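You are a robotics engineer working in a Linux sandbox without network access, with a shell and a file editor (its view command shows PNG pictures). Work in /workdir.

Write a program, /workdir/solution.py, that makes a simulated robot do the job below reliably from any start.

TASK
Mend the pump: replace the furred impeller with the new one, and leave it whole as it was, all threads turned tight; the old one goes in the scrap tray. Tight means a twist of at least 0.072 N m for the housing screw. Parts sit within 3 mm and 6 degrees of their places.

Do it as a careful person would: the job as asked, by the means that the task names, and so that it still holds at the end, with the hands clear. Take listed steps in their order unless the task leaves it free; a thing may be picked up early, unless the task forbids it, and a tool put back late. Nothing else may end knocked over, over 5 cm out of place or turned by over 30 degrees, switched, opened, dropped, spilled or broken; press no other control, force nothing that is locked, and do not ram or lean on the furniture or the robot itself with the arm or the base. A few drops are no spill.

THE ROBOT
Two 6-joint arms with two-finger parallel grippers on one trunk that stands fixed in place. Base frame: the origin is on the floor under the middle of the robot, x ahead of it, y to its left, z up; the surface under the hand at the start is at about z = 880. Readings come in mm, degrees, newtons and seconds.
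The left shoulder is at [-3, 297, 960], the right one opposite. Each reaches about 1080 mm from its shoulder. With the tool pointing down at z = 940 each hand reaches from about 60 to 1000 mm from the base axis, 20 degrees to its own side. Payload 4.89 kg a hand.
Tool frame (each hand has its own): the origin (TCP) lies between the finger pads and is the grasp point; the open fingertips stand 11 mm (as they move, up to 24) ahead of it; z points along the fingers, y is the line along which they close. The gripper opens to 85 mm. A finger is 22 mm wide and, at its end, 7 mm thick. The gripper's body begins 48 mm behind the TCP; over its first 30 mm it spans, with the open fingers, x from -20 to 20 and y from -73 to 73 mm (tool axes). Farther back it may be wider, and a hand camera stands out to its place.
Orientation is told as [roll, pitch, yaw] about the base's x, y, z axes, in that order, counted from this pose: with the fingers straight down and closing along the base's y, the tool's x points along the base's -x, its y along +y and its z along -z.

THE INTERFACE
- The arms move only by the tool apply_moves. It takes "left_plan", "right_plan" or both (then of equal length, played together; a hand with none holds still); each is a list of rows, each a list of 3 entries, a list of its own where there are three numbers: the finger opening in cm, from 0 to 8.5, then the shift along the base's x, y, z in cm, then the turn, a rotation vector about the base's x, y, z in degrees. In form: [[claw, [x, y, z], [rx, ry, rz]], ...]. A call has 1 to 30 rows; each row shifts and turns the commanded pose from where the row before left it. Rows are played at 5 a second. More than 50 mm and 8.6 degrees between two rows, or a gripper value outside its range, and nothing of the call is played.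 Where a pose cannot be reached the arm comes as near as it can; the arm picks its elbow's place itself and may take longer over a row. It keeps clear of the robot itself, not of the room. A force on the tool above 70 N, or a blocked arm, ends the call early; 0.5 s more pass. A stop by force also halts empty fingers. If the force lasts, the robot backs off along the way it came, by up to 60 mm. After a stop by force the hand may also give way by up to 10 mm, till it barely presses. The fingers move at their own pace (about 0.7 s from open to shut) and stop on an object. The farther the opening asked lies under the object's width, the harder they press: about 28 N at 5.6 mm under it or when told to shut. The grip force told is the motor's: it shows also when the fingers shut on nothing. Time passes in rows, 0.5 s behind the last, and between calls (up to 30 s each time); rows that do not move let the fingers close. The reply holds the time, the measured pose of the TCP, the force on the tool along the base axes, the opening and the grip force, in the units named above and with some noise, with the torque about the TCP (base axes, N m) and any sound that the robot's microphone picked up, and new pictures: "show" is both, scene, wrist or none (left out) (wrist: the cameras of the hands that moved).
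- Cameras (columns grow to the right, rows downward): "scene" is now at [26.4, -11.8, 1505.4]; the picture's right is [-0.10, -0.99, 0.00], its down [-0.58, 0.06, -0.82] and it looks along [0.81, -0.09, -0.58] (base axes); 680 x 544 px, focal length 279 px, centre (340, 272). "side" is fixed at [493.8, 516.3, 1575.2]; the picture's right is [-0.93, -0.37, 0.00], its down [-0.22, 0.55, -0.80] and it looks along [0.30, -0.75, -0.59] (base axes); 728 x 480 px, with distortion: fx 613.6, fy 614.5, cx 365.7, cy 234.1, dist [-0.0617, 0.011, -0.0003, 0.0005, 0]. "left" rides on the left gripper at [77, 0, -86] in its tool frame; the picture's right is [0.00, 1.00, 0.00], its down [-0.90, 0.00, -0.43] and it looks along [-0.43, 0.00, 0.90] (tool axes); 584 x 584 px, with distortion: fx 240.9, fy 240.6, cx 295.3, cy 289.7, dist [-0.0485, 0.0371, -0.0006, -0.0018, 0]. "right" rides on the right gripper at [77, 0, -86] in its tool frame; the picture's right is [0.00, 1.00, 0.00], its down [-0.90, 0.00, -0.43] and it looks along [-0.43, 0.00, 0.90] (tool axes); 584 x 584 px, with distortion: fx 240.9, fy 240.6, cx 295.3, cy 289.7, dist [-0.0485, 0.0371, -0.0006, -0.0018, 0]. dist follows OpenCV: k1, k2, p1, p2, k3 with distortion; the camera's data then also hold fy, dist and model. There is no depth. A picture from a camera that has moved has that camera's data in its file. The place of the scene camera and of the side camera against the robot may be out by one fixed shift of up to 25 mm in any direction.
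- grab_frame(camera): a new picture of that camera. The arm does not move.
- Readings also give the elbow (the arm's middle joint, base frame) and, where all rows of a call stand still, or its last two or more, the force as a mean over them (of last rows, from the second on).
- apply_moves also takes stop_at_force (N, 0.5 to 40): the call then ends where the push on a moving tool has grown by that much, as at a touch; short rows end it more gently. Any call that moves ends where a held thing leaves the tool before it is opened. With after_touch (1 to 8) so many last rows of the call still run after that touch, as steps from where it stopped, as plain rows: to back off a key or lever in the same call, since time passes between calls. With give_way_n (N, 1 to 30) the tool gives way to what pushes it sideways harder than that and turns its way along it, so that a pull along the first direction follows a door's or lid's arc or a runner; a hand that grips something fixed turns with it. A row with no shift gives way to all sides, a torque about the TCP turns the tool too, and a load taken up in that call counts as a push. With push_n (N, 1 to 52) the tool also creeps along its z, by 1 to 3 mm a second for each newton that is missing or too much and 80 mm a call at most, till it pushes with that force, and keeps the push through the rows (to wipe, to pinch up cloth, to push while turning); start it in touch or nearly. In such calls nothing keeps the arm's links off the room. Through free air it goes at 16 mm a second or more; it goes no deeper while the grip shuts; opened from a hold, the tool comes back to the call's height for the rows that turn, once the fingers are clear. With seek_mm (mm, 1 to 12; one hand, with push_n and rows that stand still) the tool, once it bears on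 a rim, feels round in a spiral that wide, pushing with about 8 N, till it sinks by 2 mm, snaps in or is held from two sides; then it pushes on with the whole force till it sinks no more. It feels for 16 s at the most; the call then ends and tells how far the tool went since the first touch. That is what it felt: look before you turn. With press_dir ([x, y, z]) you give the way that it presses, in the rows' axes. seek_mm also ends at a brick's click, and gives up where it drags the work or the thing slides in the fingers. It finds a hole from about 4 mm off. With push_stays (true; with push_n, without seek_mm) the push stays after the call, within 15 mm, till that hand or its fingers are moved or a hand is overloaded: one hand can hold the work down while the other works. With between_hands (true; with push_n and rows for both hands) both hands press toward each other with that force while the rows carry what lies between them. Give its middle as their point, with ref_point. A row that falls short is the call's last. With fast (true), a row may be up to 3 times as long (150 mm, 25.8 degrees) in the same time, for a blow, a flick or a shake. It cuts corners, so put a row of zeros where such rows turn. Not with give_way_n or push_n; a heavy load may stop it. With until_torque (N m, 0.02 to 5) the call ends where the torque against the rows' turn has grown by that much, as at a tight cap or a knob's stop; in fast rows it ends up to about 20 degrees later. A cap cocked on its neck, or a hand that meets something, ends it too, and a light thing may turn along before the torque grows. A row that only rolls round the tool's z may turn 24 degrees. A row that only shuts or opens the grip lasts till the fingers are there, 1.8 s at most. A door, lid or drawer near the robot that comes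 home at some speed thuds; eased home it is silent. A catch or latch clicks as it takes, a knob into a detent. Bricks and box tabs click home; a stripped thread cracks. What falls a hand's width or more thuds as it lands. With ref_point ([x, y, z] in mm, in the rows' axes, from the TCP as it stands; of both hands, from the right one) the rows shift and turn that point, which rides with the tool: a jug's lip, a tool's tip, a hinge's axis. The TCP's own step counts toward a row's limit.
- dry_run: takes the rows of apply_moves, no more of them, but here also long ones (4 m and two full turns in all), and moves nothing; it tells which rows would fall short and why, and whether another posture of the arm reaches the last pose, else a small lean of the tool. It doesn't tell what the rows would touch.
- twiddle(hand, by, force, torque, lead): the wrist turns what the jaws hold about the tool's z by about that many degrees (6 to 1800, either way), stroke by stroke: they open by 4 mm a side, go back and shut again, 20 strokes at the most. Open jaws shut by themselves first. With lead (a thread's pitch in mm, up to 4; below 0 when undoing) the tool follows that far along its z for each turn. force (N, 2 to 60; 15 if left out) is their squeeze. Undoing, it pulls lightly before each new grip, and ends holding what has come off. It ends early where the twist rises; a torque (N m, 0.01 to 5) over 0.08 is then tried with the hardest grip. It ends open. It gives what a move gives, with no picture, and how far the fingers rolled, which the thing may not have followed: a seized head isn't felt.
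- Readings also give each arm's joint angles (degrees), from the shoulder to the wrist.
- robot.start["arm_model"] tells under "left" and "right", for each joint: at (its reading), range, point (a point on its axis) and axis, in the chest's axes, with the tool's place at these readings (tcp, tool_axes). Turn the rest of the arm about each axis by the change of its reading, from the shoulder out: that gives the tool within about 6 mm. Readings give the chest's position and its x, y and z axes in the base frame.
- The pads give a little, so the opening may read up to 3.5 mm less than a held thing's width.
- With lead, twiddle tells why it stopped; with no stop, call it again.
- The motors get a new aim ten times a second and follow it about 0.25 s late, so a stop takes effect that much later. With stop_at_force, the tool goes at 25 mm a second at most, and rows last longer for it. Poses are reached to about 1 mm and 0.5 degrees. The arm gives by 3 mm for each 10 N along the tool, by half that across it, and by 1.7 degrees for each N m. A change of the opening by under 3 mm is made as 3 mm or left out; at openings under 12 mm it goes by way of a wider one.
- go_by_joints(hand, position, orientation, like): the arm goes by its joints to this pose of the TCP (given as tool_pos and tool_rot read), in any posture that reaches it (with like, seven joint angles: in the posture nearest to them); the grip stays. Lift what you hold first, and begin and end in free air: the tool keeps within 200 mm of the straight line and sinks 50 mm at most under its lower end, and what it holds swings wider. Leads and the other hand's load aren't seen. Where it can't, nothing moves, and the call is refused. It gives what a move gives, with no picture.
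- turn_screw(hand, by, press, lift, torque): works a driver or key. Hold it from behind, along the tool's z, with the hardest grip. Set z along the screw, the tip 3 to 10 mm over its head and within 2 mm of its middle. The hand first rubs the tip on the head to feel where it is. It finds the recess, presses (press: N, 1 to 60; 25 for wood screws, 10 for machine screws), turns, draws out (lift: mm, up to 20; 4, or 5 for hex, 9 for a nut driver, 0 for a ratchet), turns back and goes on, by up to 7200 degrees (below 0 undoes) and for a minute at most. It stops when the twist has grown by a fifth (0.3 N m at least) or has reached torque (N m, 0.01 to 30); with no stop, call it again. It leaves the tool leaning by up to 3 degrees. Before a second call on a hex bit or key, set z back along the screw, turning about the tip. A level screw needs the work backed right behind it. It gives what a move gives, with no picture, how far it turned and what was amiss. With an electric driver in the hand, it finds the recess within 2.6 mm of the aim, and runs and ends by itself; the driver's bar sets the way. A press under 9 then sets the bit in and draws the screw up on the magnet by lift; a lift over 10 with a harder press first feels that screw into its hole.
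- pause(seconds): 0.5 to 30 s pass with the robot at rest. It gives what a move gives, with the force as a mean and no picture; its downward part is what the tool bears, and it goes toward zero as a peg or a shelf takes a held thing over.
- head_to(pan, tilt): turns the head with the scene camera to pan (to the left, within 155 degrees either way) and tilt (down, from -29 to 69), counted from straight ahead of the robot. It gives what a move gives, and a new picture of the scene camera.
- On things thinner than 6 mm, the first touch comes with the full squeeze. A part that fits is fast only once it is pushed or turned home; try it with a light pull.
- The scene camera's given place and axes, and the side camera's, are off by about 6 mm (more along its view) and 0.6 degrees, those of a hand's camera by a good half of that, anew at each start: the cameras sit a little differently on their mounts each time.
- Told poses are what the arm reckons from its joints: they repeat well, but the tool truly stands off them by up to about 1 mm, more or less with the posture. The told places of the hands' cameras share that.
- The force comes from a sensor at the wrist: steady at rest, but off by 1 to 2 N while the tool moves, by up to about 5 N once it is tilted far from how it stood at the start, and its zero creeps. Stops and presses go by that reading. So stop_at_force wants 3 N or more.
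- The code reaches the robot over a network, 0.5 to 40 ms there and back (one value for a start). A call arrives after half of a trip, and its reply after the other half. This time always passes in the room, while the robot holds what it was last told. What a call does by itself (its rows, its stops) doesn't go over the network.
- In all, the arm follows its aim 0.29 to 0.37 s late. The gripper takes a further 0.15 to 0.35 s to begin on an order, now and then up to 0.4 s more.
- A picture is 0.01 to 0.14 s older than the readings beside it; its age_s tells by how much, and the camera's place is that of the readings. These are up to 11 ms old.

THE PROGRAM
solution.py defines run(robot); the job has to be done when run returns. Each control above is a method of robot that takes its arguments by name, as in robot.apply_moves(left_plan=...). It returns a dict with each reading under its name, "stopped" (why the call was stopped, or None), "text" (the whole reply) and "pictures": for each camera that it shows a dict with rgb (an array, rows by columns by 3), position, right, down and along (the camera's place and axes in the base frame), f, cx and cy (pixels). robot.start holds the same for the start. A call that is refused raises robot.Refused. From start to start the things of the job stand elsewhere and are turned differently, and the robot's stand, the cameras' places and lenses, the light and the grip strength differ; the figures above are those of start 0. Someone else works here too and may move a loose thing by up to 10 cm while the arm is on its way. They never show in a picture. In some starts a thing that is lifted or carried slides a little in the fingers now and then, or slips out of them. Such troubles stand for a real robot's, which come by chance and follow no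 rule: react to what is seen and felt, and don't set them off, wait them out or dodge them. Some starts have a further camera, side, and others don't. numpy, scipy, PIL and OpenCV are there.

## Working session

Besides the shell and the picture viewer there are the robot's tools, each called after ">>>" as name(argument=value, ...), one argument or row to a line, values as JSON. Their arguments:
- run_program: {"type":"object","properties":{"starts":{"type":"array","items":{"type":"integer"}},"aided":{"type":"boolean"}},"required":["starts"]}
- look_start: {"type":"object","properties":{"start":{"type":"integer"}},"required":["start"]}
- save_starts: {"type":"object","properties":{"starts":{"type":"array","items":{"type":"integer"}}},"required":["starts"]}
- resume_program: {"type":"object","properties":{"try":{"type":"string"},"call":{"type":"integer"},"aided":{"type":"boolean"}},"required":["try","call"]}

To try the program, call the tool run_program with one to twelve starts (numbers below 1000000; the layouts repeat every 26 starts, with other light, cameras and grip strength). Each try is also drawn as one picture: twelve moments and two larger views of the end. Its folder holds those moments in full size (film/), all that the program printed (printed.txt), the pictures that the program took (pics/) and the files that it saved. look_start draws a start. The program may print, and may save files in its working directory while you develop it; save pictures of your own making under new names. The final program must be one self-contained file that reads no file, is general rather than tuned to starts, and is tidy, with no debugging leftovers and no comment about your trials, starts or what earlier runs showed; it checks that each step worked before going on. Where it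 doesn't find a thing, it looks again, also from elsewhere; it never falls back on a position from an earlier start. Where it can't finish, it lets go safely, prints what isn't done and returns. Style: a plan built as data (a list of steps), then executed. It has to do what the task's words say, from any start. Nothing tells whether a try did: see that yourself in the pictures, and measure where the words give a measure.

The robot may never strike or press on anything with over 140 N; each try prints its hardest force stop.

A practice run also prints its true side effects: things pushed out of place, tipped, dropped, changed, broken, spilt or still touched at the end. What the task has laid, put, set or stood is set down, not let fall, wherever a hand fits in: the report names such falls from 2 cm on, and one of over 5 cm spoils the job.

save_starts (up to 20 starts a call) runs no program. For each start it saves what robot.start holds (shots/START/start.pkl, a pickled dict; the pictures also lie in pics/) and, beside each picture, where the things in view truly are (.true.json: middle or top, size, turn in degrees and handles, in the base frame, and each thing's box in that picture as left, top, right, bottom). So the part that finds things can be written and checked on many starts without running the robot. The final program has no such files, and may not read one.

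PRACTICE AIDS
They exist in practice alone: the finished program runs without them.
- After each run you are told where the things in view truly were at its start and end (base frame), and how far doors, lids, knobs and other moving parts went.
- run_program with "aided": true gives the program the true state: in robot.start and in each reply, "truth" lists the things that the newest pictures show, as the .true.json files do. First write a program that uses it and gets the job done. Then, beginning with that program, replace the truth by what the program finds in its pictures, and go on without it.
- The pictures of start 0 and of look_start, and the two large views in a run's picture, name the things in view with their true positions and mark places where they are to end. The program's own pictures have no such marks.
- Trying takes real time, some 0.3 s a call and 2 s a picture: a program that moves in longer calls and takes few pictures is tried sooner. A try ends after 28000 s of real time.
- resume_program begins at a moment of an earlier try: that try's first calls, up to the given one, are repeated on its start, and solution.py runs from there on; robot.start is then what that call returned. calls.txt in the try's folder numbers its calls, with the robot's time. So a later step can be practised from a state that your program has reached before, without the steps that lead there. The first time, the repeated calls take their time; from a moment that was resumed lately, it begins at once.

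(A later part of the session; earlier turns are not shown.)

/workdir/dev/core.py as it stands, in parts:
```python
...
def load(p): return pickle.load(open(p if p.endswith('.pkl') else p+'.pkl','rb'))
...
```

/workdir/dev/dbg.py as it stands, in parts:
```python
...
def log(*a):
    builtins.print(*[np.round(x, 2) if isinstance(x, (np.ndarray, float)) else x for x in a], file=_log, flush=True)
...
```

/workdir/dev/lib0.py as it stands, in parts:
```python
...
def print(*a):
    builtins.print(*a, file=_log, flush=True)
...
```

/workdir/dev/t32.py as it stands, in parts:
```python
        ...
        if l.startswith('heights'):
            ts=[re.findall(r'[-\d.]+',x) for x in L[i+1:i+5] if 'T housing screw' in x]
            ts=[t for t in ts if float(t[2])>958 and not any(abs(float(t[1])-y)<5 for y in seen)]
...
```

```bash
cd /workdir && ls shots/0 shots/0/pics | head -20; python3 - <<'EOF'
import json,glob
for f in glob.glob('/workdir/shots/0/pics/*side*.true.json'):
    d=json.load(open(f))
    for t in (d if isinstance(d,list) else d.get('things',d)):
        print(t)
EOF
grep -h "EJECT" runs/038_*/log.txt | cut -c1-200
```

```text
shots/0:
pics
start.pkl

shots/0/pics:
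000_left.json
000_left.png
000_left.true.json
000_right.json
000_right.png
000_right.true.json
000_scene.json
000_scene.png
000_scene.true.json
000_side.json
000_side.png
000_side.true.json
{'name': 'new impeller', 'centre': [710.0, -297.0, 901.0], 'size': [50.0, 50.0, 27.0], 'yaw': 110.0, 'tilt': 19, 'foot_top_z': [878.0, 924.0], 'box': [412, 243, 439, 268]}
{'name': 'pump housing', 'centre': [786.0, -120.0, 998.0], 'size': [112.0, 118.0, 84.0], 'yaw': -90.0, 'tilt': 0, 'foot_top_z': [956.0, 1040.0], 'box': [294, 226, 386, 311]}
{'name': 'housing screw', 'centre': [795.0, -72.0, 957.0], 'size': [9.0, 9.0, 16.0], 'yaw': -90.0, 'tilt': 0, 'foot_top_z': [949.0, 965.0], 'box': [323, 292, 330, 298]}
{'name': 'housing screw', 'centre': [795.0, -168.0, 957.0], 'size': [9.0, 9.0, 16.0], 'yaw': -90.0, 'tilt': 0, 'foot_top_z': [949.0, 965.0]}
{'name': 'drainpump scrap', 'top': [825.0, 3.0, 894.0], 'size': [114.0, 89.0], 'yaw': -179.0}
{'name': 'cross screwdriver', 'centre': [855.0, -295.0, 905.0], 'size': [204.0, 34.0, 31.0], 'yaw': -90.0, 'tilt': 0, 'foot_top_z': [890.0, 921.0], 'handles': [[855.0, -239.0, 905.0]], 'box': [349, 206, 371, 234]}
{'name': 'washed stamp', 'centre': [950.0, -460.0, 915.0], 'size': [56.0, 32.0, 70.0], 'yaw': -90.0, 'tilt': 0, 'foot_top_z': [880.0, 950.0], 'box': [325, 155, 350, 195]}
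EJECT 97 1 [1.66 0.52 0.  ] ([792.0, 30.0, 964.0], 46, 163.0) [796.  27.]
EJECT 66 0 [0.22 0.84 0.  ] ([786.0, -117.0, 893.0], 78, 158.0) [795. -18.]
EJECT 87 0 [0.19 1.44 0.  ] ([780.0, -54.0, 893.0], 78, -7.0) [796. -18.]
EJECT 16 0 [0. 0. 0.] ([802.0, -68.0, 964.0], 1, -174.0) [795. -68.]
EJECT 88 1 [-1.14 -0.95  0.  ] ([789.0, 64.0, 893.0], 78, -140.0) [795.  28.]
EJECT 70 0 [-0.09 -0.98  0.  ] ([784.0, -162.0, 967.0], 78, -75.0) [ 796. -168.]
```

```bash
cd /workdir && for f in runs/038_*/log.txt; do if grep -q EJECT $f; then echo $f; grep -B3 -A1 "EJECT" $f | cut -c1-230; fi; done; grep -c "^L " runs/038_*/log.txt
```

```text
runs/038_start113/log.txt
L 95 1.7 [ 0.  -0.7  8.1] [-0.5  0.5  8.4] [-0.4  0.5  3.5] [ 0.1 -0.2 -0.7] [-0.3 -2.1 -0.5] [963.0, 963.0]  
L 96 1.7 [-0.1  0.3  8.4] [-0.7 -0.6  8.7] [-0.5 -0.4  3.2] [-0.2 -0.2 -1.1] [ 0.2 -0.2 -1.1]   
L 97 1.7 [-0.8 -0.4  8.4] [0.1 0.3 8.5] [0.2 0.3 3. ] [-0.2 -0.3 -1.5] [-0.3 -0.8 -1.5]  [([797.0, -67.0, 962.0], 24, 23.0), ([792.0, 30.0, 964.0], 46, 163.0)] 
EJECT 97 1 [1.66 0.52 0.  ] ([792.0, 30.0, 964.0], 46, 163.0) [796.  27.]
  pic 36 right
runs/038_start114/log.txt
L 64 0.8 [0.2 0.2 8.3] [0.2 0.2 8.3] [-0.2 -0.1  3.7] [ 0.3 -0.2 -1.7] [ 0.2 -0.3 -1.7]   
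L 65 0.8 [0.1 1.1 9. ] [0.2 0.  8.5] [ 0.1 -0.1  4. ] [ 0.1  0.2 -1.9] [-0.4 -0.2 -2.4] [966.0, 966.0]  
L 66 0.9 [0.1 0.2 9.1] [0.1 0.2 9.1] [0.5 0.4 3.9] [-0.4 -0.4 -2.2] [-0.5 -0.3 -2.1]  [([786.0, -117.0, 893.0], 78, 158.0)] 
EJECT 66 0 [0.22 0.84 0.  ] ([786.0, -117.0, 893.0], 78, 158.0) [795. -18.]
  pic 35 left
runs/038_start118/log.txt
L 85 1.4 [ 0.5 -0.5  8.5] [0.  0.4 9.3] [-0.4  0.5  3. ] [ 0.9 -1.3 -1.8] [ 2.7 -1.8 -1.2] [965.0, 965.0]  
L 86 1.4 [-0.3  0.4  8.1] [ 0.2 -0.1  8.3] [ 0.  -0.1  2.9] [ 0.6 -1.4 -1.5] [-0.8  0.1 -2. ]   
L 87 1.5 [ 0.1 -0.4  8. ] [0.2 0.6 8.8] [0.  0.6 3.4] [ 0.8 -0.2 -1.9] [ 0.8 -2.  -1.8]  [([780.0, -54.0, 893.0], 78, -7.0)] 
EJECT 87 0 [0.19 1.44 0.  ] ([780.0, -54.0, 893.0], 78, -7.0) [796. -18.]
  pic 35 left
runs/038_start119/log.txt
L 14 0.0 [-0.5 -0.2  8.4] [-0.5 -0.2  8.4] [-0.2 -0.4  3. ] [ 0.4 -0.2 -0.4] [ 0.4 -0.2 -0.4]   
L 15 0.0 [-0.2 -0.1  8.5] [-0.2 -0.1  8.5] [-0.1 -0.2  2.9] [ 1.  -0.1 -0.4] [ 1.  -0.1 -0.4] [965.0, 965.0]  
L 16 0.0 [ 0.2 -0.3  8.1] [ 0.2 -0.3  8.1] [0.2 0.1 3.1] [ 0.6 -0.5 -0.9] [ 0.6 -0.5 -0.9]  [([802.0, -68.0, 964.0], 1, -174.0)] 
EJECT 16 0 [0. 0. 0.] ([802.0, -68.0, 964.0], 1, -174.0) [795. -68.]
L 17 0.0 [0.2 0.  8. ] [0.2 0.  8. ] [-0.3 -0.2  3.5] [ 1.3  0.2 -0.8] [ 1.3  0.2 -0.8]   
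--
L 86 1.4 [-0.4 -0.1  7.6] [-0.2 -1.1  8. ] [-0.4 -1.1  3.4] [ 1.  -1.3 -1.4] [ 1.   1.1 -0.7]   
L 87 1.5 [-0.2 -1.1  8.1] [-0.1 -0.1  8.4] [-0.1  0.   3. ] [ 0.3 -0.1 -0.9] [ 0.4 -2.3 -0.1]   
L 88 1.5 [ 0.  -0.3  8.2] [-0.4 -1.1  7.7] [-0.6 -0.8  3. ] [ 0.6 -0.4 -0.9] [ 2.8  0.3 -0.7]  [([789.0, 64.0, 893.0], 78, -140.0)] 
EJECT 88 1 [-1.14 -0.95  0.  ] ([789.0, 64.0, 893.0], 78, -140.0) [795.  28.]
  pic 36 right
runs/038_start121/log.txt
L 68 0.9 [ 0.  -0.1  7.9] [ 0.5 -0.1  8.3] [ 0.3 -0.6  6.8] [ 1.4  0.7 -1.8] [-0.9  0.7 -1.6]  [([796.0, -168.0, 964.0], 1, 125.0), ([795.0, -72.0, 963.0], 1, 174.0)] 
L 69 1.0 [ 0.4 -0.1  7.5] [0.6 0.7 8.3] [0.3 0.6 3.8] [ 1.4  1.8 -2.5] [ 0.6 -0.4 -0.7]   
L 70 1.0 [0.3 0.6 9.1] [ 0.5 -0.1  8.5] [ 0.1 -0.3  3. ] [ 0.   0.8 -0.1] [ 0.6  2.9 -0.5] [966.0, 965.0] [([784.0, -162.0, 967.0], 78, -75.0)] 
EJECT 70 0 [-0.09 -0.98  0.  ] ([784.0, -162.0, 967.0], 78, -75.0) [ 796. -168.]
  pic 36 right
runs/038_start112/log.txt:53
runs/038_start113/log.txt:98
runs/038_start114/log.txt:67
runs/038_start115/log.txt:72
runs/038_start116/log.txt:82
runs/038_start117/log.txt:130
runs/038_start118/log.txt:88
runs/038_start119/log.txt:89
runs/038_start121/log.txt:71
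runs/038_start122/log.txt:96
```

```bash
cd /workdir && for r in 033 034 035 036 037; do echo == $r; for f in runs/${r}_*/log.txt; do awk '/^SEAT housing/{getline a; getline b; getline c; printf "%s | %s | %s\n", FILENAME, b, c}' $f | sed 's/T housing screw//g; s/runs\///; s/\/log.txt//' | cut -c1-150; done; done | head -120
```

```text
== 033
== 034
== 035
035_start100 |      [746.0, 128.0, 962.0] 47.0 0 [954.0, 970.0] |      [745.0, 32.0, 962.0] -30.0 0 [954.0, 970.0]
035_start100 |      [744.0, 128.0, 962.0] -115.0 0 [954.0, 970.0] |      [746.0, 32.0, 962.0] 177.0 0 [954.0, 970.0]
035_start101 |      [795.0, -22.0, 962.0] 77.0 0 [954.0, 970.0] |      [777.0, -109.0, 964.0] 87.0 78 [957.0, 972.0]
035_start102 |      [845.0, -72.0, 962.0] 73.0 0 [954.0, 970.0] |      [845.0, -168.0, 962.0] 149.0 0 [954.0, 970.0]
035_start102 |      [845.0, -72.0, 962.0] 157.0 0 [954.0, 970.0] |      [846.0, -168.0, 962.0] -42.0 0 [954.0, 970.0]
035_start102 |      [845.0, -72.0, 962.0] -90.0 0 [954.0, 970.0] |      [846.0, -168.0, 962.0] 43.0 0 [954.0, 970.0]
035_start102 |      [845.0, -72.0, 962.0] -25.0 0 [954.0, 970.0] |      [846.0, -168.0, 962.0] -177.0 0 [954.0, 970.0]
035_start103 |      [745.0, 128.0, 962.0] 35.0 0 [954.0, 970.0] |      [745.0, 32.0, 962.0] 30.0 0 [954.0, 970.0]
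035_start103 |      [746.0, 127.0, 962.0] 116.0 0 [954.0, 970.0] |      [745.0, 31.0, 962.0] 73.0 0 [954.0, 970.0]
035_start103 |      [746.0, 127.0, 962.0] -116.0 0 [954.0, 970.0] |      [745.0, 31.0, 962.0] -26.0 0 [954.0, 970.0]
035_start104 |      [795.0, -73.0, 962.0] -108.0 0 [954.0, 970.0] |      [795.0, -169.0, 962.0] 70.0 0 [954.0, 970.0]
035_start104 |      [795.0, -72.0, 962.0] -168.0 0 [954.0, 970.0] |      [796.0, -168.0, 962.0] 130.0 0 [954.0, 970.0]
035_start104 |      [795.0, -72.0, 962.0] -170.0 0 [954.0, 970.0] |      [796.0, -168.0, 962.0] 132.0 0 [954.0, 970.0]
035_start105 |      [795.0, 78.0, 962.0] 43.0 0 [954.0, 970.0] |      [795.0, -18.0, 962.0] 35.0 0 [954.0, 970.0]
035_start106 |      [795.0, -22.0, 962.0] 51.0 0 [954.0, 970.0] |      [795.0, -118.0, 962.0] 73.0 0 [954.0, 970.0]
035_start106 |      [795.0, -22.0, 962.0] -112.0 0 [954.0, 970.0] |      [796.0, -118.0, 962.0] -178.0 0 [954.0, 970.0]
035_start106 |      [795.0, -22.0, 962.0] -34.0 0 [954.0, 970.0] |      [796.0, -118.0, 962.0] -78.0 0 [954.0, 970.0]
035_start106 |      [795.0, -22.0, 962.0] 67.0 0 [954.0, 970.0] |      [795.0, -118.0, 962.0] -131.0 0 [954.0, 970.0]
035_start106 |      [795.0, -22.0, 962.0] 32.0 0 [954.0, 970.0] |      [795.0, -118.0, 962.0] -39.0 0 [954.0, 970.0]
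035_start107 |      [745.0, 128.0, 962.0] 40.0 0 [954.0, 970.0] |      [745.0, 32.0, 962.0] 94.0 0 [954.0, 970.0]
035_start107 |      [745.0, 128.0, 962.0] -164.0 0 [954.0, 970.0] |      [745.0, 32.0, 962.0] 161.0 0 [954.0, 970.0]
035_start108 |      [844.0, -72.0, 962.0] 21.0 0 [954.0, 970.0] |      [845.0, -168.0, 962.0] -139.0 0 [954.0, 970.0]
035_start110 |      [795.0, -22.0, 962.0] 167.0 0 [954.0, 970.0] |      [795.0, -118.0, 962.0] 77.0 0 [954.0, 970.0]
035_start111 |      [745.0, 128.0, 962.0] 48.0 0 [954.0, 970.0] |      [745.0, 32.0, 962.0] 57.0 0 [954.0, 970.0]
== 036
== 037awk: fatal: cannot open file `runs/034_*/log.txt' for reading: No such file or directory
```

```bash
cd /workdir && grep -h "TRIAL\|LOST\|CAUGHT" runs/039_*/log.txt | cut -c1-260
```

```text
TRIAL 0 ok [0.22 0.08 4.1 ] 0.07 [([795.0, -68.0, 966.0], 0), ([795.0, 28.0, 966.0], 0)] [([795.0, -68.0, 962.0], 0), ([796.0, 28.0, 962.0], 0)] [ 0.5 -0.3 -0.5]
TRIAL 1 ok [-0.2  -1.17  3.89] -0.11 [([795.0, -70.0, 966.0], 0), ([795.0, 27.0, 966.0], 0)] [([796.0, -68.0, 962.0], 0), ([795.0, 28.0, 962.0], 0)] [ 0.   0.6 -1. ]
TRIAL 2 ok [0.45 0.15 3.61] 0.22 [([795.0, -68.0, 966.0], 0), ([795.0, 28.0, 966.0], 0)] [([796.0, -68.0, 962.0], 0), ([795.0, 28.0, 962.0], 0)] [ 0.3 -0.3 -0.7]
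TRIAL 3 ok [-0.45  0.49  3.7 ] 0.19 [([795.0, -68.0, 967.0], 0), ([795.0, 28.0, 966.0], 0)] [([796.0, -68.0, 962.0], 0), ([796.0, 28.0, 962.0], 0)] [ 1.1 -0.4 -1.1]
CAUGHT [([796.0, -69.0, 964.0], 1), ([796.0, 27.0, 962.0], 0)]
TRIAL 0 ok [-0.98  0.48  4.01] 0.2 [([795.0, -117.0, 968.0], 0), ([795.0, -22.0, 968.0], 0)] [([796.0, -118.0, 962.0], 0), ([795.0, -22.0, 962.0], 0)] [-0.6 -0.9  0.2]
TRIAL 1 ok [-0.86 -0.9   3.9 ] -0.5 [([796.0, -119.0, 968.0], 0), ([794.0, -23.0, 967.0], 0)] [([796.0, -118.0, 962.0], 0), ([795.0, -22.0, 962.0], 0)] [-0.5 -0.1  0.4]
TRIAL 0 BAD [-1.86 -1.24 10.31] -0.3 [([796.0, -119.0, 968.0], 1), ([793.0, -22.0, 968.0], 1)] [([796.0, -119.0, 967.0], 2), ([794.0, -22.0, 967.0], 2)] [-0.9 -1.1  1.7]
CAUGHT
TRIAL 0 ok [ 0.17 -0.13  2.91] 0.0 [([796.0, -118.0, 966.0], 0), ([796.0, -22.0, 966.0], 0)] [([796.0, -118.0, 962.0], 0), ([796.0, -22.0, 962.0], 0)] [-0.1 -0.5 -0.4]
TRIAL 1 ok [-0.41  0.31  4.  ] -0.0 [([795.0, -118.0, 966.0], 0), ([795.0, -23.0, 966.0], 0)] [([795.0, -118.0, 962.0], 0), ([796.0, -22.0, 962.0], 0)] [-0.3 -0.3 -0.3]
CAUGHT [([795.0, -118.0, 962.0], 1), ([796.0, -22.0, 962.0], 0)]
TRIAL 0 ok [ 0.1 -0.1  3.9] -0.0 [([745.0, 32.0, 967.0], 0), ([746.0, 128.0, 967.0], 0)] [([745.0, 31.0, 962.0], 0), ([745.0, 127.0, 962.0], 0)] [ 0.7  0.2 -0.9]
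TRIAL 1 ok [-0.55  0.18  3.5 ] 0.1 [([744.0, 32.0, 966.0], 0), ([744.0, 128.0, 966.0], 0)] [([745.0, 31.0, 962.0], 0), ([745.0, 127.0, 962.0], 0)] [ 0.4  0.  -1. ]
CAUGHT [([745.0, 31.0, 962.0], 0), ([745.0, 127.0, 962.0], 0)]
TRIAL 0 ok [0.57 0.03 3.9 ] 0.0 [([795.0, -118.0, 966.0], 0), ([795.0, -22.0, 966.0], 0)] [([795.0, -118.0, 962.0], 0), ([795.0, -22.0, 962.0], 0)] [-0.1 -0.7 -0.3]
TRIAL 1 ok [ 0.28 -0.23  4.2 ] 0.0 [([795.0, -118.0, 966.0], 0), ([795.0, -22.0, 966.0], 0)] [([795.0, -118.0, 962.0], 0), ([795.0, -22.0, 962.0], 0)] [ 0.  -1.1 -0.2]
TRIAL 2 ok [ 0.35 -0.45  4.  ] -0.4 [([795.0, -120.0, 966.0], 0), ([794.0, -22.0, 967.0], 0)] [([795.0, -119.0, 962.0], 0), ([795.0, -23.0, 962.0], 0)] [-0.4 -0.9  0.1]
CAUGHT [([796.0, -119.0, 962.0], 0), ([795.0, -23.0, 962.0], 0)]
TRIAL 0 ok [ 0.34 -0.88  4.  ] -0.01 [([796.0, -69.0, 966.0], 0), ([796.0, 27.0, 967.0], 0)] [([796.0, -68.0, 962.0], 0), ([795.0, 28.0, 962.0], 0)] [0.2 0.1 0.1]
CAUGHT [([796.0, -68.0, 962.0], 0), ([795.0, 28.0, 962.0], 0)]
TRIAL 0 ok [-0.11 -0.17  3.9 ] 0.26 [([795.0, -18.0, 967.0], 0), ([796.0, 78.0, 967.0], 0)] [([795.0, -18.0, 962.0], 0), ([795.0, 78.0, 962.0], 0)] [0.1 0.3 0. ]
TRIAL 1 ok [-0.31  0.14  3.69] 0.01 [([794.0, -18.0, 966.0], 0), ([795.0, 78.0, 966.0], 0)] [([795.0, -18.0, 962.0], 0), ([795.0, 78.0, 962.0], 0)] [ 0.  -0.2 -0.4]
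TRIAL 2 ok [0.01 0.24 4.2 ] 0.11 [([795.0, -17.0, 968.0], 0), ([796.0, 79.0, 968.0], 0)] [([795.0, -18.0, 962.0], 0), ([795.0, 78.0, 962.0], 0)] [-0.2  0.   0.4]
CAUGHT [([795.0, -18.0, 962.0], 1), ([795.0, 79.0, 963.0], 1)]
TRIAL 0 ok [-0.35 -0.15  3.6 ] 0.0 [([845.0, -168.0, 966.0], 0), ([845.0, -72.0, 966.0], 0)] [([845.0, -168.0, 962.0], 0), ([845.0, -72.0, 962.0], 0)] [-0.3 -0.7 -0.2]
TRIAL 1 ok [-0.69  0.45  3.91] -0.46 [([845.0, -167.0, 966.0], 2), ([844.0, -71.0, 967.0], 2)] [([845.0, -168.0, 962.0], 0), ([845.0, -72.0, 962.0], 0)] [ 0.2 -0.4  0. ]
CAUGHT [([846.0, -168.0, 962.0], 0), ([845.0, -72.0, 962.0], 0)]
TRIAL 0 BAD [-0.27 -1.44  6.5 ] 0.3 [([795.0, -169.0, 968.0], 0), ([795.0, -73.0, 968.0], 0)] [([795.0, -168.0, 962.0], 0), ([791.0, -75.0, 964.0], 2)] [-2.5 -1.6  4.8]
LOST
TRIAL 0 BAD [ 1.41  0.87 11.24] 0.29 [([797.0, -64.0, 968.0], 1), ([796.0, 32.0, 968.0], 1)] [([797.0, -64.0, 968.0], 1), ([796.0, 32.0, 968.0], 1)] [0.5 0.4 0.9]
LOST
TRIAL 0 ok [-0.39  0.35  3.6 ] 0.02 [([795.0, -18.0, 966.0], 0), ([794.0, 78.0, 967.0], 0)] [([795.0, -18.0, 962.0], 0), ([796.0, 78.0, 962.0], 0)] [-0.5 -0.4 -0.7]
TRIAL 1 ok [ 0.58 -0.42  3.92] -0.06 [([795.0, -19.0, 967.0], 1), ([796.0, 78.0, 967.0], 1)] [([795.0, -19.0, 962.0], 0), ([796.0, 77.0, 962.0], 0)] [-0.3 -0.1 -0.6]
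TRIAL 2 ok [0.04 0.33 3.81] 0.05 [([795.0, -18.0, 966.0], 0), ([796.0, 78.0, 966.0], 0)] [([795.0, -19.0, 962.0], 0), ([796.0, 77.0, 962.0], 0)] [-0.6  0.  -0.7]
TRIAL 3 ok [-1.43  0.03  3.1 ] -0.24 [([794.0, -18.0, 966.0], 0), ([795.0, 78.0, 966.0], 0)] [([795.0, -19.0, 962.0], 0), ([796.0, 77.0, 962.0], 0)] [-0.3 -0.1 -1. ]
CAUGHT [([795.0, -18.0, 962.0], 0), ([796.0, 78.0, 963.0], 1)]
TRIAL 0 ok [-0.24  0.02  3.4 ] 0.01 [([795.0, -68.0, 967.0], 0), ([795.0, 28.0, 967.0], 0)] [([795.0, -68.0, 962.0], 0), ([795.0, 28.0, 962.0], 0)] [ 0.4 -0.4 -0.4]
CAUGHT [([795.0, -68.0, 962.0], 0), ([795.0, 28.0, 962.0], 0)]
```

```bash
cd /workdir && tail -6 runs/038_start119/log.txt | cut -c1-200; tail -30 runs/039_start142/log.txt | cut -c1-260; ls runs/039_start142/film runs/039_start142/pics | tail -30 | tr '\n' ' '
```

```text
EJECT 88 1 [-1.14 -0.95  0.  ] ([789.0, 64.0, 893.0], 78, -140.0) [795.  28.]
  pic 36 right
  pic 37 right
    T pump housing [785.0, -20.0, 998.0] -89.0 0 [956.0, 1040.0]
    T housing screw [789.0, 64.0, 893.0] -140.0 78 [886.0, 901.0]
    T housing screw [795.0, -68.0, 962.0] 85.0 0 [954.0, 970.0]
put t 490.1 right [661.4, -55.6, 964.1] [0.0, -0.6, 22.0] F [-1.1, -0.5, 0.6] T [0.03, -0.19, 0.01] op 30.8 24.4 J 77.7 -1.8 stopped in row 6 (right hand): the force on the tool changed by as much as was asked; the commanded pose now lies on the row's line, as
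      left [1.27 0.06 0.1 ]
  pic 47 right
      fit housing [660.66 -55.39 879.65] 0.2 0.0 share 0.85 colour 1.0
STEP cycles t 495.9
  pic 48 right
      fit housing [660.45 -55.4  879.48] 0.2 0.1 share 0.85 colour 1.0
grip for housing 0 0 8.0
  pic 49 right
      fit housing [660.52 -55.51 879.51] 0.2 0.2 share 0.85 colour 1.0
      fit housing [660.35 -55.61 879.74] 0.2 0.0 share 0.85 colour 1.0
    T pump housing [651.0, -56.0, 922.0] -90.0 0 [880.0, 964.0]
    T housing screw [661.0, -8.0, 888.0] 166.0 0 [880.0, 896.0]
    T housing screw [660.0, -104.0, 888.0] 158.0 0 [880.0, 896.0]
grip t 508.7 right [660.2, -55.8, 963.9] [0.0, 0.0, 31.3] F [-0.9, 0.0, -0.3] T [-0.02, -0.13, 0.01] op 31.6 24.7 J 77.3 -11.0 
      apart 1.32
      screws [ 0.45 -0.07  0.1 ] -0.52
      apart 0.0
  pic 50 right
      in hand housing jump 0.96 [ 0.25  0.   -0.87] [ 0.3   0.   -0.87] 0.07 pad 0.04 0.59
    T pump housing [786.0, -120.0, 1062.0] -90.0 0 [1020.0, 1104.0]
    T housing screw [795.0, -73.0, 1021.0] 166.0 0 [1013.0, 1029.0]
    T housing screw [795.0, -169.0, 1021.0] 158.0 0 [1013.0, 1029.0]
      reckoned [ 795.09 -120.28 1020.04]
      over 0 [ 0.13 -0.69 13.8 ]
      pins 0 [ 0.43 -0.64 10.8 ] 0.3 [-1.4  0.3  2.2]
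   STOP right 533.4 stopped in row 3 (right hand): the force on the tool passed its limit at 70 N (the readings are from after the stop); the commanded pose is now the me
TRIAL 0 BAD [-0.27 -1.44  6.5 ] 0.3 [([795.0, -169.0, 968.0], 0), ([795.0, -73.0, 968.0], 0)] [([795.0, -168.0, 962.0], 0), ([791.0, -75.0, 964.0], 2)] [-2.5 -1.6  4.8]
LOST
   STOP right 534.8 stopped in row 4 (right hand): the force on the tool changed by as much as was asked; the commanded pose now lies on the row's line, as far along as t
209_right.json 209_right.png 217_right.json 217_right.png 220_right.json 220_right.png 229_scene.json 229_scene.png 233_right.json 233_right.png 246_right.json 246_right.png 247_right.json 247_right.png 248_right.json 248_right.png 258_right.json 258_right.png 266_right.json 266_right.png 267_right.json 267_right.png 268_right.json 268_right.png 278_right.json 278_right.png 288_scene.json 288_scene.png 290_scene.json 290_scene.png 
```

```bash
cd /workdir && grep -l "limit at 70" runs/03[3-9]_*/log.txt | while read f; do echo $f; grep -n -B3 -A2 "limit at 70" $f | cut -c1-200; done | head -120
```

```text
runs/039_start142/log.txt
266-      reckoned [ 795.09 -120.28 1020.04]
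267-      over 0 [ 0.13 -0.69 13.8 ]
268-      pins 0 [ 0.43 -0.64 10.8 ] 0.3 [-1.4  0.3  2.2]
269:   STOP right 533.4 stopped in row 3 (right hand): the force on the tool passed its limit at 70 N (the readings are from after the stop); the commanded pose is now the me
270-TRIAL 0 BAD [-0.27 -1.44  6.5 ] 0.3 [([795.0, -169.0, 968.0], 0), ([795.0, -73.0, 968.0], 0)] [([795.0, -168.0, 962.0], 0), ([791.0, -75.0, 964.0], 2)] [-2.5 -1.6  4.8]
271-LOST
```

```bash
cd /workdir && sed -n '/^L 14 /,/^L 30 /p' runs/038_start119/log.txt | cut -c1-200; ls runs/038_start119/pics | head -5; cat dev/e_ab.txt | head -70
```

```text
L 14 0.0 [-0.5 -0.2  8.4] [-0.5 -0.2  8.4] [-0.2 -0.4  3. ] [ 0.4 -0.2 -0.4] [ 0.4 -0.2 -0.4]   
L 15 0.0 [-0.2 -0.1  8.5] [-0.2 -0.1  8.5] [-0.1 -0.2  2.9] [ 1.  -0.1 -0.4] [ 1.  -0.1 -0.4] [965.0, 965.0]  
L 16 0.0 [ 0.2 -0.3  8.1] [ 0.2 -0.3  8.1] [0.2 0.1 3.1] [ 0.6 -0.5 -0.9] [ 0.6 -0.5 -0.9]  [([802.0, -68.0, 964.0], 1, -174.0)] 
EJECT 16 0 [0. 0. 0.] ([802.0, -68.0, 964.0], 1, -174.0) [795. -68.]
L 17 0.0 [0.2 0.  8. ] [0.2 0.  8. ] [-0.3 -0.2  3.5] [ 1.3  0.2 -0.8] [ 1.3  0.2 -0.8]   
L 18 0.0 [-0.2 -0.2  8.1] [-0.2 -0.2  8.1] [ 0.3 -0.1  3. ] [ 2.2 -0.5 -0.7] [ 2.2 -0.5 -0.7]   
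L 19 0.0 [ 0.1 -0.2  8.2] [ 0.1 -0.2  8.2] [ 0.2 -0.1  3. ] [ 1.8 -0.8 -0.4] [ 1.8 -0.8 -0.4]   
L 20 0.0 [ 0.  -0.2  8.1] [ 0.  -0.2  8.1] [-0.1  0.2  3.4] [ 0.8 -0.6 -0.6] [ 0.8 -0.6 -0.6] [968.0, 965.0]  
L 21 0.0 [0.2 0.3 7.8] [0.2 0.3 7.8] [0.3 0.3 3.5] [ 0.9 -0.4 -1.2] [ 0.9 -0.4 -1.2]   
L 22 0.0 [0.5 0.1 8. ] [0.5 0.1 8. ] [ 0.1 -0.1  3.6] [ 0.3 -0.2 -0.7] [ 0.3 -0.2 -0.7]   
L 23 0.0 [0.1 0.1 8.5] [0.1 0.1 8.5] [0.2 0.  3.4] [ 0.9  0.3 -0.8] [ 0.9  0.3 -0.8]   
L 24 0.0 [-0.1  0.1  8.3] [-0.1  0.1  8.3] [0.2 0.  3.3] [ 1.8 -0.3 -0.3] [ 1.8 -0.3 -0.3]   
L 25 0.0 [ 0.  -0.1  8.6] [ 0.  -0.1  8.6] [0.1 0.  3.1] [ 0.7 -0.4 -1.5] [ 0.7 -0.4 -1.5] [968.0, 965.0]  
L 26 0.0 [0.  0.  8.2] [0.  0.  8.2] [ 0.1 -0.2  3. ] [ 0.9 -0.2 -0.3] [ 0.9 -0.2 -0.3]   
L 27 0.0 [-0.2 -0.1  7.9] [-0.2 -0.1  7.9] [0.1 0.2 3.1] [ 2.  -0.2 -1.6] [ 2.  -0.2 -1.6]   
L 28 0.0 [ 0.2 -0.2  8.1] [ 0.2 -0.2  8.1] [0.  0.  3.3] [ 0.3 -0.1 -0.7] [ 0.3 -0.1 -0.7]   
L 29 0.0 [-0.2  0.   8. ] [-0.2  0.   8. ] [ 0.  -0.4  3.5] [ 2.6 -0.5 -1.5] [ 2.6 -0.5 -1.5]   
L 30 0.0 [ 0.1 -0.2  7.8] [ 0.1 -0.2  7.8] [ 0.  -0.1  3.3] [ 0.1 -0.3 -1. ] [ 0.1 -0.3 -1. ] [968.0, 964.0]  
000_left.json
000_left.png
000_right.json
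000_right.png
000_scene.json
    over(0, 0, 0, 20)
    h.feel(-Z * 26, 4, 1.0)
    r.move(goal, pace=15, rest=2)
    peek(robot, job, 'first', True)
    if h.pose.p[2] > 1049: return
    mid = seat.shifted(vec(0.3, 0.1, 0))
    for k in range(TRIALS):
        d = turn(Z * (90 + 135 * k)) @ X * 1.7
        a, b = MODE[k // 8 % len(MODE)]
        h.move(mid.shifted(a * d + Z * 2.5), pace=3, rest=1)
        h.move(mid.shifted(a * d + Z * 8.8), pace=3, rest=1)
        if a != b: h.move(mid.shifted(b * d + Z * 8.8), pace=3, rest=2)
        f, p = h.force, h.pose.p - mid.p
        peek(robot, job, 'pre', True)
        h.move(mid.shifted(b * d + Z * 2.5), pace=1.6, rest=1)
        s = screws(robot.grab_frame(camera='right'))
        ok = len(s) == 2 and all(c[2] == 962 and t < 2 for c, t in s)
        log('TRIAL', k, (a, b), d.round(1)[:2], p.round(1), f, h.force, '' if ok else s)
        if bad(s) or any(t > 6 for _, t in s): break
```

```bash
cd /workdir && python3 - <<'EOF'
import re,glob,numpy as np
np.set_printoptions(precision=2,suppress=True)
for f in sorted(glob.glob('runs/038_*/log.txt')):
    R=[]
    for l in open(f):
        if l.startswith('L ') and int(l.split()[1])<=35:
            g=re.findall(r'\[([-\d. ]+)\]',l)[:5]
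            R.append([[float(x) for x in s.split()] for s in g])
    R=np.array(R)
    top,bot=R[:,0],R[:,2]
    c=lambda a,b:np.array([np.corrcoef(a[:,i],b[:,i])[0,1] for i in range(3)])
    print(f[5:17],'top',top.mean(0),top.std(0),'bot',bot.mean(0),bot.std(0),'corr',c(top,bot),c(bot[:-1],top[1:]),'Fsd',R[:,3].std(0))
EOF
grep -h "over \|pins " runs/039_*/log.txt | cut -c1-100 | head -90
```

```text
038_start112 top [0.07 0.2  8.64] [0.17 0.21 0.25] bot [0.01 0.12 3.69] [0.17 0.24 0.63] corr [ 0.41  0.42 -0.06] [ 0.17  0.77 -0.21] Fsd [0.48 0.3  0.42]
038_start113 top [-0.1   0.15  8.44] [0.19 0.29 0.27] bot [-0.13  0.12  3.26] [0.21 0.31 0.27] corr [-0.1   0.88 -0.09] [0.02 0.7  0.24] Fsd [0.27 0.31 0.22]
038_start114 top [ 0.17 -0.01  8.74] [0.2  0.12 0.2 ] bot [ 0.32 -0.06  3.62] [0.18 0.11 0.3 ] corr [ 0.45  0.27 -0.3 ] [ 0.28 -0.    0.32] Fsd [0.3  0.28 0.25]
038_start115 top [ 0.08 -0.21  8.79] [0.14 0.17 0.24] bot [ 0.1  -0.16  3.85] [0.21 0.15 0.28] corr [ 0.12  0.38 -0.34] [0.15 0.29 0.39] Fsd [0.33 0.27 0.36]
038_start116 top [-0.07 -0.01  8.82] [0.21 0.25 0.36] bot [-0.16 -0.02  3.66] [0.16 0.23 0.24] corr [ 0.49  0.78 -0.03] [0.52 0.53 0.4 ] Fsd [0.24 0.23 0.36]
038_start117 top [-0.23  0.27  8.16] [0.17 0.12 0.21] bot [-0.27  0.21  3.27] [0.2  0.2  0.51] corr [ 0.47  0.26 -0.12] [0.6  0.52 0.  ] Fsd [0.55 0.37 0.38]
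038_start118 top [ 0.51 -0.07  8.24] [0.18 0.13 0.19] bot [ 0.53 -0.01  3.33] [0.24 0.12 0.35] corr [-0.06  0.36  0.11] [ 0.4   0.23 -0.18] Fsd [0.28 0.22 0.2 ]
038_start119 top [-0.02 -0.09  8.19] [0.21 0.14 0.21] bot [ 0.02 -0.07  3.08] [0.18 0.15 0.28] corr [ 0.18  0.23 -0.1 ] [ 0.22  0.37 -0.08] Fsd [0.58 0.34 0.36]
038_start121 top [ 0.5  -0.01  8.59] [0.17 0.27 0.29] bot [ 0.39 -0.09  5.4 ] [0.17 0.29 1.22] corr [ 0.51  0.76 -0.14] [ 0.48  0.88 -0.32] Fsd [0.33 0.4  0.8 ]
038_start122 top [ 0.36 -0.02  8.21] [0.27 0.2  0.26] bot [ 0.34 -0.01  3.16] [0.29 0.19 0.28] corr [ 0.6   0.43 -0.24] [ 0.03  0.29 -0.42] Fsd [0.32 0.29 0.24]
      over 0 [-0.28  0.18 13.6 ]
      pins 0 [-0.31 -0.03  9.2 ] -0.04 [ 0.7 -0.9 -1.7]
      over 0 [-0.5  -0.57 13.09]
      pins 0 [-0.4  -1.17  8.99] -0.11 [ 1.3 -0.4 -1.1]
      over 0 [ 0.34 -0.55 13.6 ]
      pins 0 [0.35 0.06 8.6 ] 0.23 [ 0.5  0.  -0.2]
      over 0 [-0.21 -0.55 14.2 ]
      over 1 [-0.51  0.35 13.8 ]
      pins 1 [-0.71  0.35  9.3 ] -0.24 [-0.2 -0.5 -0.8]
      over 0 [-0.56 -0.1  14.4 ]
      over 1 [-0.69  0.97 13.9 ]
      pins 1 [-0.59  0.87 10.7 ] -0.2 [-0.6 -0.6  2.7]
      over 0 [-0.96 -0.07 13.4 ]
      over 1 [ 0.17  0.47 13.4 ]
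      over 2 [ 0.17 -0.64 13.9 ]
      over 3 [ 0.66  1.16 13.4 ]
      over 4 [-0.9  -0.34 13.2 ]
      over 5 [ 0.14  0.29 13.5 ]
      over 6 [-0.03  1.27 13.5 ]
      over 7 [-0.12 -0.94 13.5 ]
      pins 7 [-0.49 -1.03 10.6 ] -0.4 [-1.6 -0.5  2.7]
      over 0 [-0.62 -0.23 14.1 ]
      over 1 [ 0.03  0.54 13.51]
      over 2 [-1.15 -0.18 13.9 ]
      over 3 [ 0.84  0.81 14.2 ]
      over 4 [-1.36 -0.69 14.1 ]
      over 5 [ 0.48 -0.47 13.5 ]
      over 6 [-0.55  1.11 13.8 ]
      over 7 [-1.23 -1.06 14.1 ]
      over 8 [ 1.71  0.55 13.6 ]
      over 9 [-2.11 -0.53 13.7 ]
      over 10 [ 0.7  -1.03 13.5 ]
      over 11 [ 0.34  1.95 13.2 ]
      over 12 [-1.72 -1.23 13.3 ]
      over 13 [ 1.38 -0.69 13.8 ]
TROUBLE the housing does not go over its pins t 678.0
      over 0 [-0.18  0.04 13.71]
      over 1 [-1.13  1.5  14.  ]
      over 2 [ 0.31 -0.36 13.4 ]
      over 3 [ 0.79  1.14 13.8 ]
      over 4 [-1.16 -0.33 14.  ]
      over 5 [ 1.33 -0.46 13.6 ]
      over 6 [-0.4   0.82 13.1 ]
      over 7 [-0.38 -1.09 13.41]
      over 8 [ 1.97  0.54 13.6 ]
      over 9 [-1.73  0.84 13.5 ]
      over 10 [ 0.67 -1.76 13.7 ]
      over 11 [ 1.29  1.79 14.  ]
      over 12 [-1.54 -0.68 14.2 ]
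      pins 12 [-1.31 -0.81 10.81] -0.1 [-0.8 -0.9  2.4]
      over 0 [-0.16  0.1  13.3 ]
      pins 0 [0.29 0.09 9.2 ] -0.1 [-0.2 -0.9  0. ]
      over 0 [ 0.08  0.29 13.4 ]
      over 1 [-0.52  0.19 13.7 ]
      pins 1 [-0.52 -0.01  8.7 ] -0.1 [-0.3 -0.7 -0.2]
      over 0 [ 0.   0.3 13.9]
      pins 0 [0.1 0.1 9.3] -0.0 [ 0.2  0.1 -0.9]
      over 0 [ 0.25  0.39 14.1 ]
      over 1 [-0.95  0.19 13.8 ]
      pins 1 [-0.75  0.19  9.3 ] 0.1 [ 0.3  0.  -0.7]
      over 0 [ 0.37  0.23 13.  ]
      pins 0 [ 0.47 -0.27  8.7 ] 0.0 [-0.4 -1.  -0.3]
      over 0 [ 0.11 -0.05 13.3 ]
      pins 0 [ 0.31 -0.05  8.9 ] 0.0 [ 0.7 -0.7 -0.3]
      over 0 [-0.05 -0.64 13.8 ]
      pins 0 [ 0.45 -0.54  9.3 ] -0.4 [ 0.  -0.7  0.1]
      over 0 [-0.71  0.97 13.1 ]
      over 1 [-0.66  0.72 13.4 ]
      over 2 [ 0.14 -1.08 13.8 ]
      pins 2 [ 0.44 -1.18  9.6 ] -0.01 [ 0.6 -0.1  0.6]
      over 0 [-0.21 -0.16 13.4 ]
      pins 0 [-0.31 -0.16  9.5 ] 0.26 [ 0.7 -0.5 -0.4]
      over 0 [-0.51  0.64 13.2 ]
      pins 0 [-0.41  0.34  9.  ] 0.01 [ 0.2 -0.1 -0.3]
      over 0 [ 0.34  0.67 13.7 ]
      pins 0 [ 0.07  0.2  10.7 ] 0.01 [-0.7 -0.6  2.5]
      over 0 [-0.25 -0.25 13.6 ]
      pins 0 [ 0.15 -0.15  9.1 ] 0.0 [ 0.5 -1.1 -0.7]
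      over 0 [ 0.41  0.2  13.5 ]
      over 1 [-0.51  0.97 13.71]
      pins 1 [-0.21  0.22  9.32] -0.37 [ 1.1 -1.5  0.5]
      over 0 [ 0.13 -0.69 13.8 ]
      pins 0 [ 0.43 -0.64 10.8 ] 0.3 [-1.4  0.3  2.2]
      over 0 [-0.05  0.47 14.21]
      over 1 [-0.49  0.13 13.5 ]
      over 2 [-0.25 -1.07 13.49]
      over 3 [ 0.46  0.49 13.19]
      over 4 [-0.46  0.05 13.61]
      over 5 [ 1.85 -0.39 13.42]
      over 6 [-0.59  1.59 13.3 ]
```

```bash
cd /workdir && cat dev/e_cycle.txt | head -60; grep -c "" runs/036_*/log.txt | head -12; grep -h "TRIAL\|LAND\|BAD" runs/036_*/log.txt | cut -c1-200 | head -60
```

```text
_plan = Job.plan; _grip = Hand.grip; _scanned = []
def grip(h, width):
    if width == WIDTHS[FROM_BEHIND] and not _scanned and h.aim.p[0] < 740:
        _scanned.append(1); start = h.aim; out = []
        for roll in list(range(-90, 91, 15)) + [0]:
            h.move(start.turned(turn(start.R[:, 2] * roll), start.p), claw=50, rest=1)
            h.claw = SHUT; h.play([STILL]); h.play([STILL]); out.append(h.opening); h.release(50)
        log('SCAN', out)
    _grip(h, width)
def screws(job):
    o = job.robot.grab_frame(camera='scene')
    s = [(t['centre'], t['tilt'], t['yaw']) for t in o.get('truth') or [] if t['name'] == 'housing screw']
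    return s, [(t['centre'][:2], t['yaw']) for t in o['truth'] if t['name'] in ('pump motor', 'pump housing')]
def lost(job, s):
    return any(min(norm(vec(*c[:2]) - job.pump(q)[:2]) for q in SCREWS) > 3.2 or t > 6 for c, t, _ in s)
def cycles(job):
    h, part = job.main, job.housing
    rng = np.random.default_rng(int(job.readings['t'] * 10))
    job.take(part, job.pump); table = part.pose @ h.held.inverse()
    job.hover(job.pump)
    move = h.move
    def split(*goals, **kw):
        if kw.get('pace') == 1.7:
            move(goals[0], pace=1.7); split.seen = screws(job); move(goals[1], pace=1.7)
        else: move(*goals, **kw)
    h.move = split
    for k in range(22):
        e = rng.normal(size=3).clip(-1.6, 1.6) * (0.0, 0.45)[k % 2]
        seat = job.pump.nudged(vec(e[0], e[1], 0, 0, 0, e[2])) @ h.held.inverse()
        h.settle(seat.shifted(Z * 62), pace=20); h.move(seat.shifted(Z * 20), pace=10)
        split.seen = None
        trouble = attempt(job.robot, lambda: job.lower_on_pins(seat))
        s, m = screws(job)
        ok = len(s) == 2 and all(c[2] == 962 and t < 3 for c, t, _ in s + (split.seen[0] if split.seen else []))
        log('TRIAL', k, e, 'ok' if ok else (split.seen, s, m), trouble or '', [y for _, _, y in s], h.force)
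        if lost(job, s): log('LOST'); break
        low = h.aim
        if h.feel(Z * 14, 4.5, 1.5):
            log('CAUGHT', screws(job), h.force)
            h.move(low, job.twisted(low, 4, 0), pace=2)
            if h.feel(Z * 14, 4.5, 1.5): log('STILL CAUGHT', screws(job), h.force); break
        s, m = screws(job)
        if lost(job, s): log('LOST on lifting', s, m); break
        h.move(seat.shifted(Z * 65), pace=10)
        h.move(Pose((*table.p[:2], h.aim.p[2]), table.R), table.shifted(Z * 10), pace=20)
        h.move(table, pace=2.5, rest=1)
        job.trail_screws()
        h.move(Pose((*table.p[:2], seat.p[2] + 65), table.R), pace=20)
        if k % 4 == 3: job.hover(job.pump)
def plan(job):
    return _plan(job)[:7] + [('cycles', lambda: cycles(job))]
Hand.grip = grip
Job.plan = plan
ATTEMPTS = 3
runs/036_start112/log.txt:226
runs/036_start113/log.txt:222
runs/036_start114/log.txt:228
runs/036_start115/log.txt:223
runs/036_start116/log.txt:222
runs/036_start117/log.txt:221
runs/036_start118/log.txt:220
runs/036_start119/log.txt:223
runs/036_start120/log.txt:305
runs/036_start121/log.txt:222
runs/036_start122/log.txt:233
runs/036_start123/log.txt:316
TRIAL 0 [-0.  0.  0.] ok  [([795.0, -70.0], -90.0)]
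TRIAL 0 [ 0. -0.  0.] ok  [([796.0, -21.0], -90.0)]
TRIAL 0 [ 0. -0. -0.] ok  [([795.0, 29.0], -90.0)]
TRIAL 0 [ 0. -0. -0.] ok  [([845.0, -120.0], -89.0)]
TRIAL 0 [ 0. -0. -0.] ok  [([795.0, -120.0], -90.0)]
TRIAL 0 [-0.  0.  0.] ok  [([795.0, -21.0], -90.0)]
TRIAL 0 [0. 0. 0.] ok  [([795.0, 29.0], -90.0)]
TRIAL 0 [ 0.  0. -0.] ok  [([795.0, -20.0], -90.0)]
TRIAL 0 [ 0. -0. -0.] ok  [([795.0, -120.0], -89.0)]
TRIAL 0 [-0. -0.  0.] ok  [([795.0, 30.0], -90.0)]
TRIAL 0 [ 0.  0. -0.] [([792.0, 26.0, 964.0], 2), ([796.0, -68.0, 962.0], 0)]  [([795.0, -20.0], -89.0)]
```

```bash
cd /workdir && for f in runs/036_*/log.txt runs/037_*/log.txt; do if grep -q "^LOST" $f; then echo "#### $f"; grep -B9 "^LOST" $f | cut -c1-330; fi; done | head -90; grep -h "^TRIAL" runs/037_*/log.txt | wc -l; grep -B14 "777.0, -109" runs/035_start101/log.txt | cut -c1-200 | head -30
```

```text
#### runs/037_start130/log.txt
grip t 580.0 right [660.7, -62.2, 963.8] [0.3, -0.1, 31.0] F [0.1, -0.2, 1.9] T [0.15, 0.26, 0.0] op 31.6 39.9 J 78.1 -11.4 
  pic 52 right
      in hand housing jump 0.32 [-0.17  0.   -0.07] [ 0.11  0.   -0.07] 0.08 pad 0.1 0.8
    T pump housing [787.0, -121.0, 1064.0] -90.0 0 [1021.0, 1106.0]
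    T housing screw [795.0, -74.0, 1023.0] 152.0 0 [1015.0, 1031.0]
    T housing screw [797.0, -170.0, 1023.0] 163.0 0 [1015.0, 1031.0]
      reckoned [ 796.4  -121.85 1021.27]
      pins 0 [ 1.15 -0.37  9.2 ] -3.02 0.3 [-0.8 -2.3  1.6]
TRIAL 0 [ 0.  0. -0.] (([([795.0, -73.0, 962.0], 0, 154.0), ([792.0, -165.0, 964.0], 3, -149.0)], [([787.0, -120.0], -90.0), ([795.0, -121.0], -90.0)]), [([795.0, -73.0, 962.0], 0, 154.0), ([792.0, -165.0, 964.0], 1, -149.0)], [([786.0, -121.0], -89.0), ([795.0, -121.0], -90.0)])  [154.0, -149.0] [1.3 3.4 2.1]
LOST
10
    T housing screw [796.0, -23.0, 1022.0] 79.0 0 [1014.0, 1030.0]
    T housing screw [797.0, -120.0, 1022.0] 72.0 0 [1014.0, 1030.0]
      reckoned [ 795.08  -70.98 1019.43]
      pins 0 [-0.28  0.95  8.7 ] -1.96 -2.3
      in [ 0.32 -0.15  3.9 ] [ 0.2  2.7 -1.2]
   STOP right 598.1 stopped in row 6 (right hand): the force on the tool changed by as much as was asked; the commanded pose now lies on the row's line, as far along as t
put t 598.1 right [794.4, -71.1, 1038.5] [0.0, -0.6, 29.8] F [0.3, 1.6, 3.1] T [-0.31, 0.05, 0.01] op 31.6 20.6 J 39.6 -14.0 stopped in row 6 (right hand): the force on the tool changed by as much as 
      left [-0.4  -0.54 -0.1 ]
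  pic 67 right
  pic 68 right
      fit housing [794.78 -71.3  954.91] 0.3 0.3 share 0.87 colour 1.0
SEAT housing [-0.42 -0.97  0.28] 0.5 0.26 0.87
    T pump housing [786.0, -71.0, 998.0] -89.0 0 [956.0, 1040.0]
    T housing screw [795.0, -22.0, 962.0] 77.0 0 [954.0, 970.0]
    T housing screw [777.0, -109.0, 964.0] 87.0 78 [957.0, 972.0]
STEP check t 607.5
SCREWS [([795.0, -22.0, 962.0], 0), ([777.0, -109.0, 964.0], 78)]
```

```bash
cd /workdir && grep -h -B1 -E "left \[.* (5|6|7|10|11)\.[0-9]+ *\]" runs/03[0-9]_*/log.txt | cut -c1-160 | head -40; grep -h "^SEAT" runs/03[3-7]_*/log.txt | awk '{print}' | cut -c1-80 | sort | awk 'NR%3==0' | head -50
```

```text
  pic 91 right
held left [-41.74  -0.72  11.  ] [162.75   0.73  11.75] moved [ 0.35  0.73 -0.68] 0.47
--
contact [ -0.75 -49.18  13.38]
straightened t 1323.3 left [746.2, 32.5, 1123.2] [0.3, 0.6, -159.7] F [2.0, 0.8, 6.6] T [0.04, -0.3, 0.01] op 31.3 38.8 J 31.7 -140.0 
--
  pic 12 right
held left [-86.73  -0.73   5.86] [117.77   0.31   7.24] moved [-0.25  0.31  1.57] 0.48
--
  pic 70 right
held left [-83.92  -0.52   5.17] [120.57   0.49   6.4 ] moved [1.56 0.49 0.43] 0.42
--
  pic 84 right
held left [-84.89  -0.     3.79] [119.6   -0.29   6.29] moved [ 1.91 -0.29  0.87] 0.43
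--
  pic 89 right
held left [-84.14  -0.63   4.67] [120.36   0.22   5.51] moved [2.36 0.22 0.14] 0.4
--
  pic 94 right
held left [-84.14  -0.51   5.25] [120.34   0.52   7.31] moved [2.06 0.52 1.16] 0.47
--
  pic 99 right
held left [-83.05  -0.32   5.  ] [121.45  -0.14   5.15] moved [ 2.5  -0.14 -0.08] 0.39
--
  pic 104 right
held left [-84.13  -1.06   7.87] [120.34   0.73   4.54] moved [ 1.69  0.73 -1.66] 0.36
--
  pic 12 right
held left [-86.65  -1.23   4.98] [117.84   0.73   6.72] moved [-0.5   0.73  0.33] 0.53
--
  pic 71 right
held left [-86.94  -0.77   4.55] [117.53   0.33   7.99] moved [-0.56  0.33  1.79] 0.51
--
  pic 116 right
held left [-86.44  -1.47   5.47] [118.05   0.22   7.19] moved [0.11 0.22 1.39] 0.5
--
  pic 163 right
held left [-87.3   -1.02   5.67] [117.2    0.2    6.29] moved [-0.65  0.2   0.71] 0.53
--
  pic 207 right
SEAT housing [ 0.17 -0.38  0.33] 0.12 0.25 0.8
SEAT housing [-0.05  0.03 -0.3 ] 0.28 0.08 0.89
SEAT housing [-0.21 -0.12  0.12] 0.96 0.1 0.81
SEAT housing [-0.28  0.81  0.17] -0.19 0.08 0.91
SEAT housing [-0.42 -0.97  0.28] 0.5 0.26 0.87
SEAT housing [-0.5  -0.52  0.09] -0.42 0.21 0.79
SEAT housing [-0.58  0.03  0.2 ] -0.21 0.09 0.91
SEAT housing [0.07 0.34 0.02] 0.14 0.04 0.85
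SEAT new impeller [ 0.17 -0.24  1.09] -4.03 0.17 0.9
SEAT new impeller [-0.06 -0.58  0.49] 59.59 0.54 0.92
SEAT new impeller [-0.14  0.33  1.09] 60.25 0.18 0.92
SEAT new impeller [-0.51 -0.35  1.75] -0.73 0.42 0.94
SEAT new impeller [-0.56 -0.24  0.61] 59.74 0.09 0.87
SEAT new impeller [0.04 0.15 0.82] 0.11 0.21 0.91
SEAT new impeller [0.24 0.33 0.08] 1.45 0.21 0.94
SEAT new impeller [0.45 0.16 0.48] -0.48 0.12 0.96
SEAT strainer [ 0.46 -0.04  0.75] 0.02 0.13 0.83
SEAT strainer [-0.15 -0.41  0.65] 0.02 0.29 0.78
SEAT strainer [-0.4  -0.71  0.66] 3.7 0.43 0.88
SEAT strainer [-0.58 -0.31  0.92] -0.37 0.44 0.87
SEAT strainer [-0.71  0.22  0.94] -0.4 0.54 0.88
SEAT strainer [-0.84  0.16  1.46] -4.86 0.49 0.94
SEAT strainer [0.27 0.34 0.59] -0.27 0.38 0.88
```

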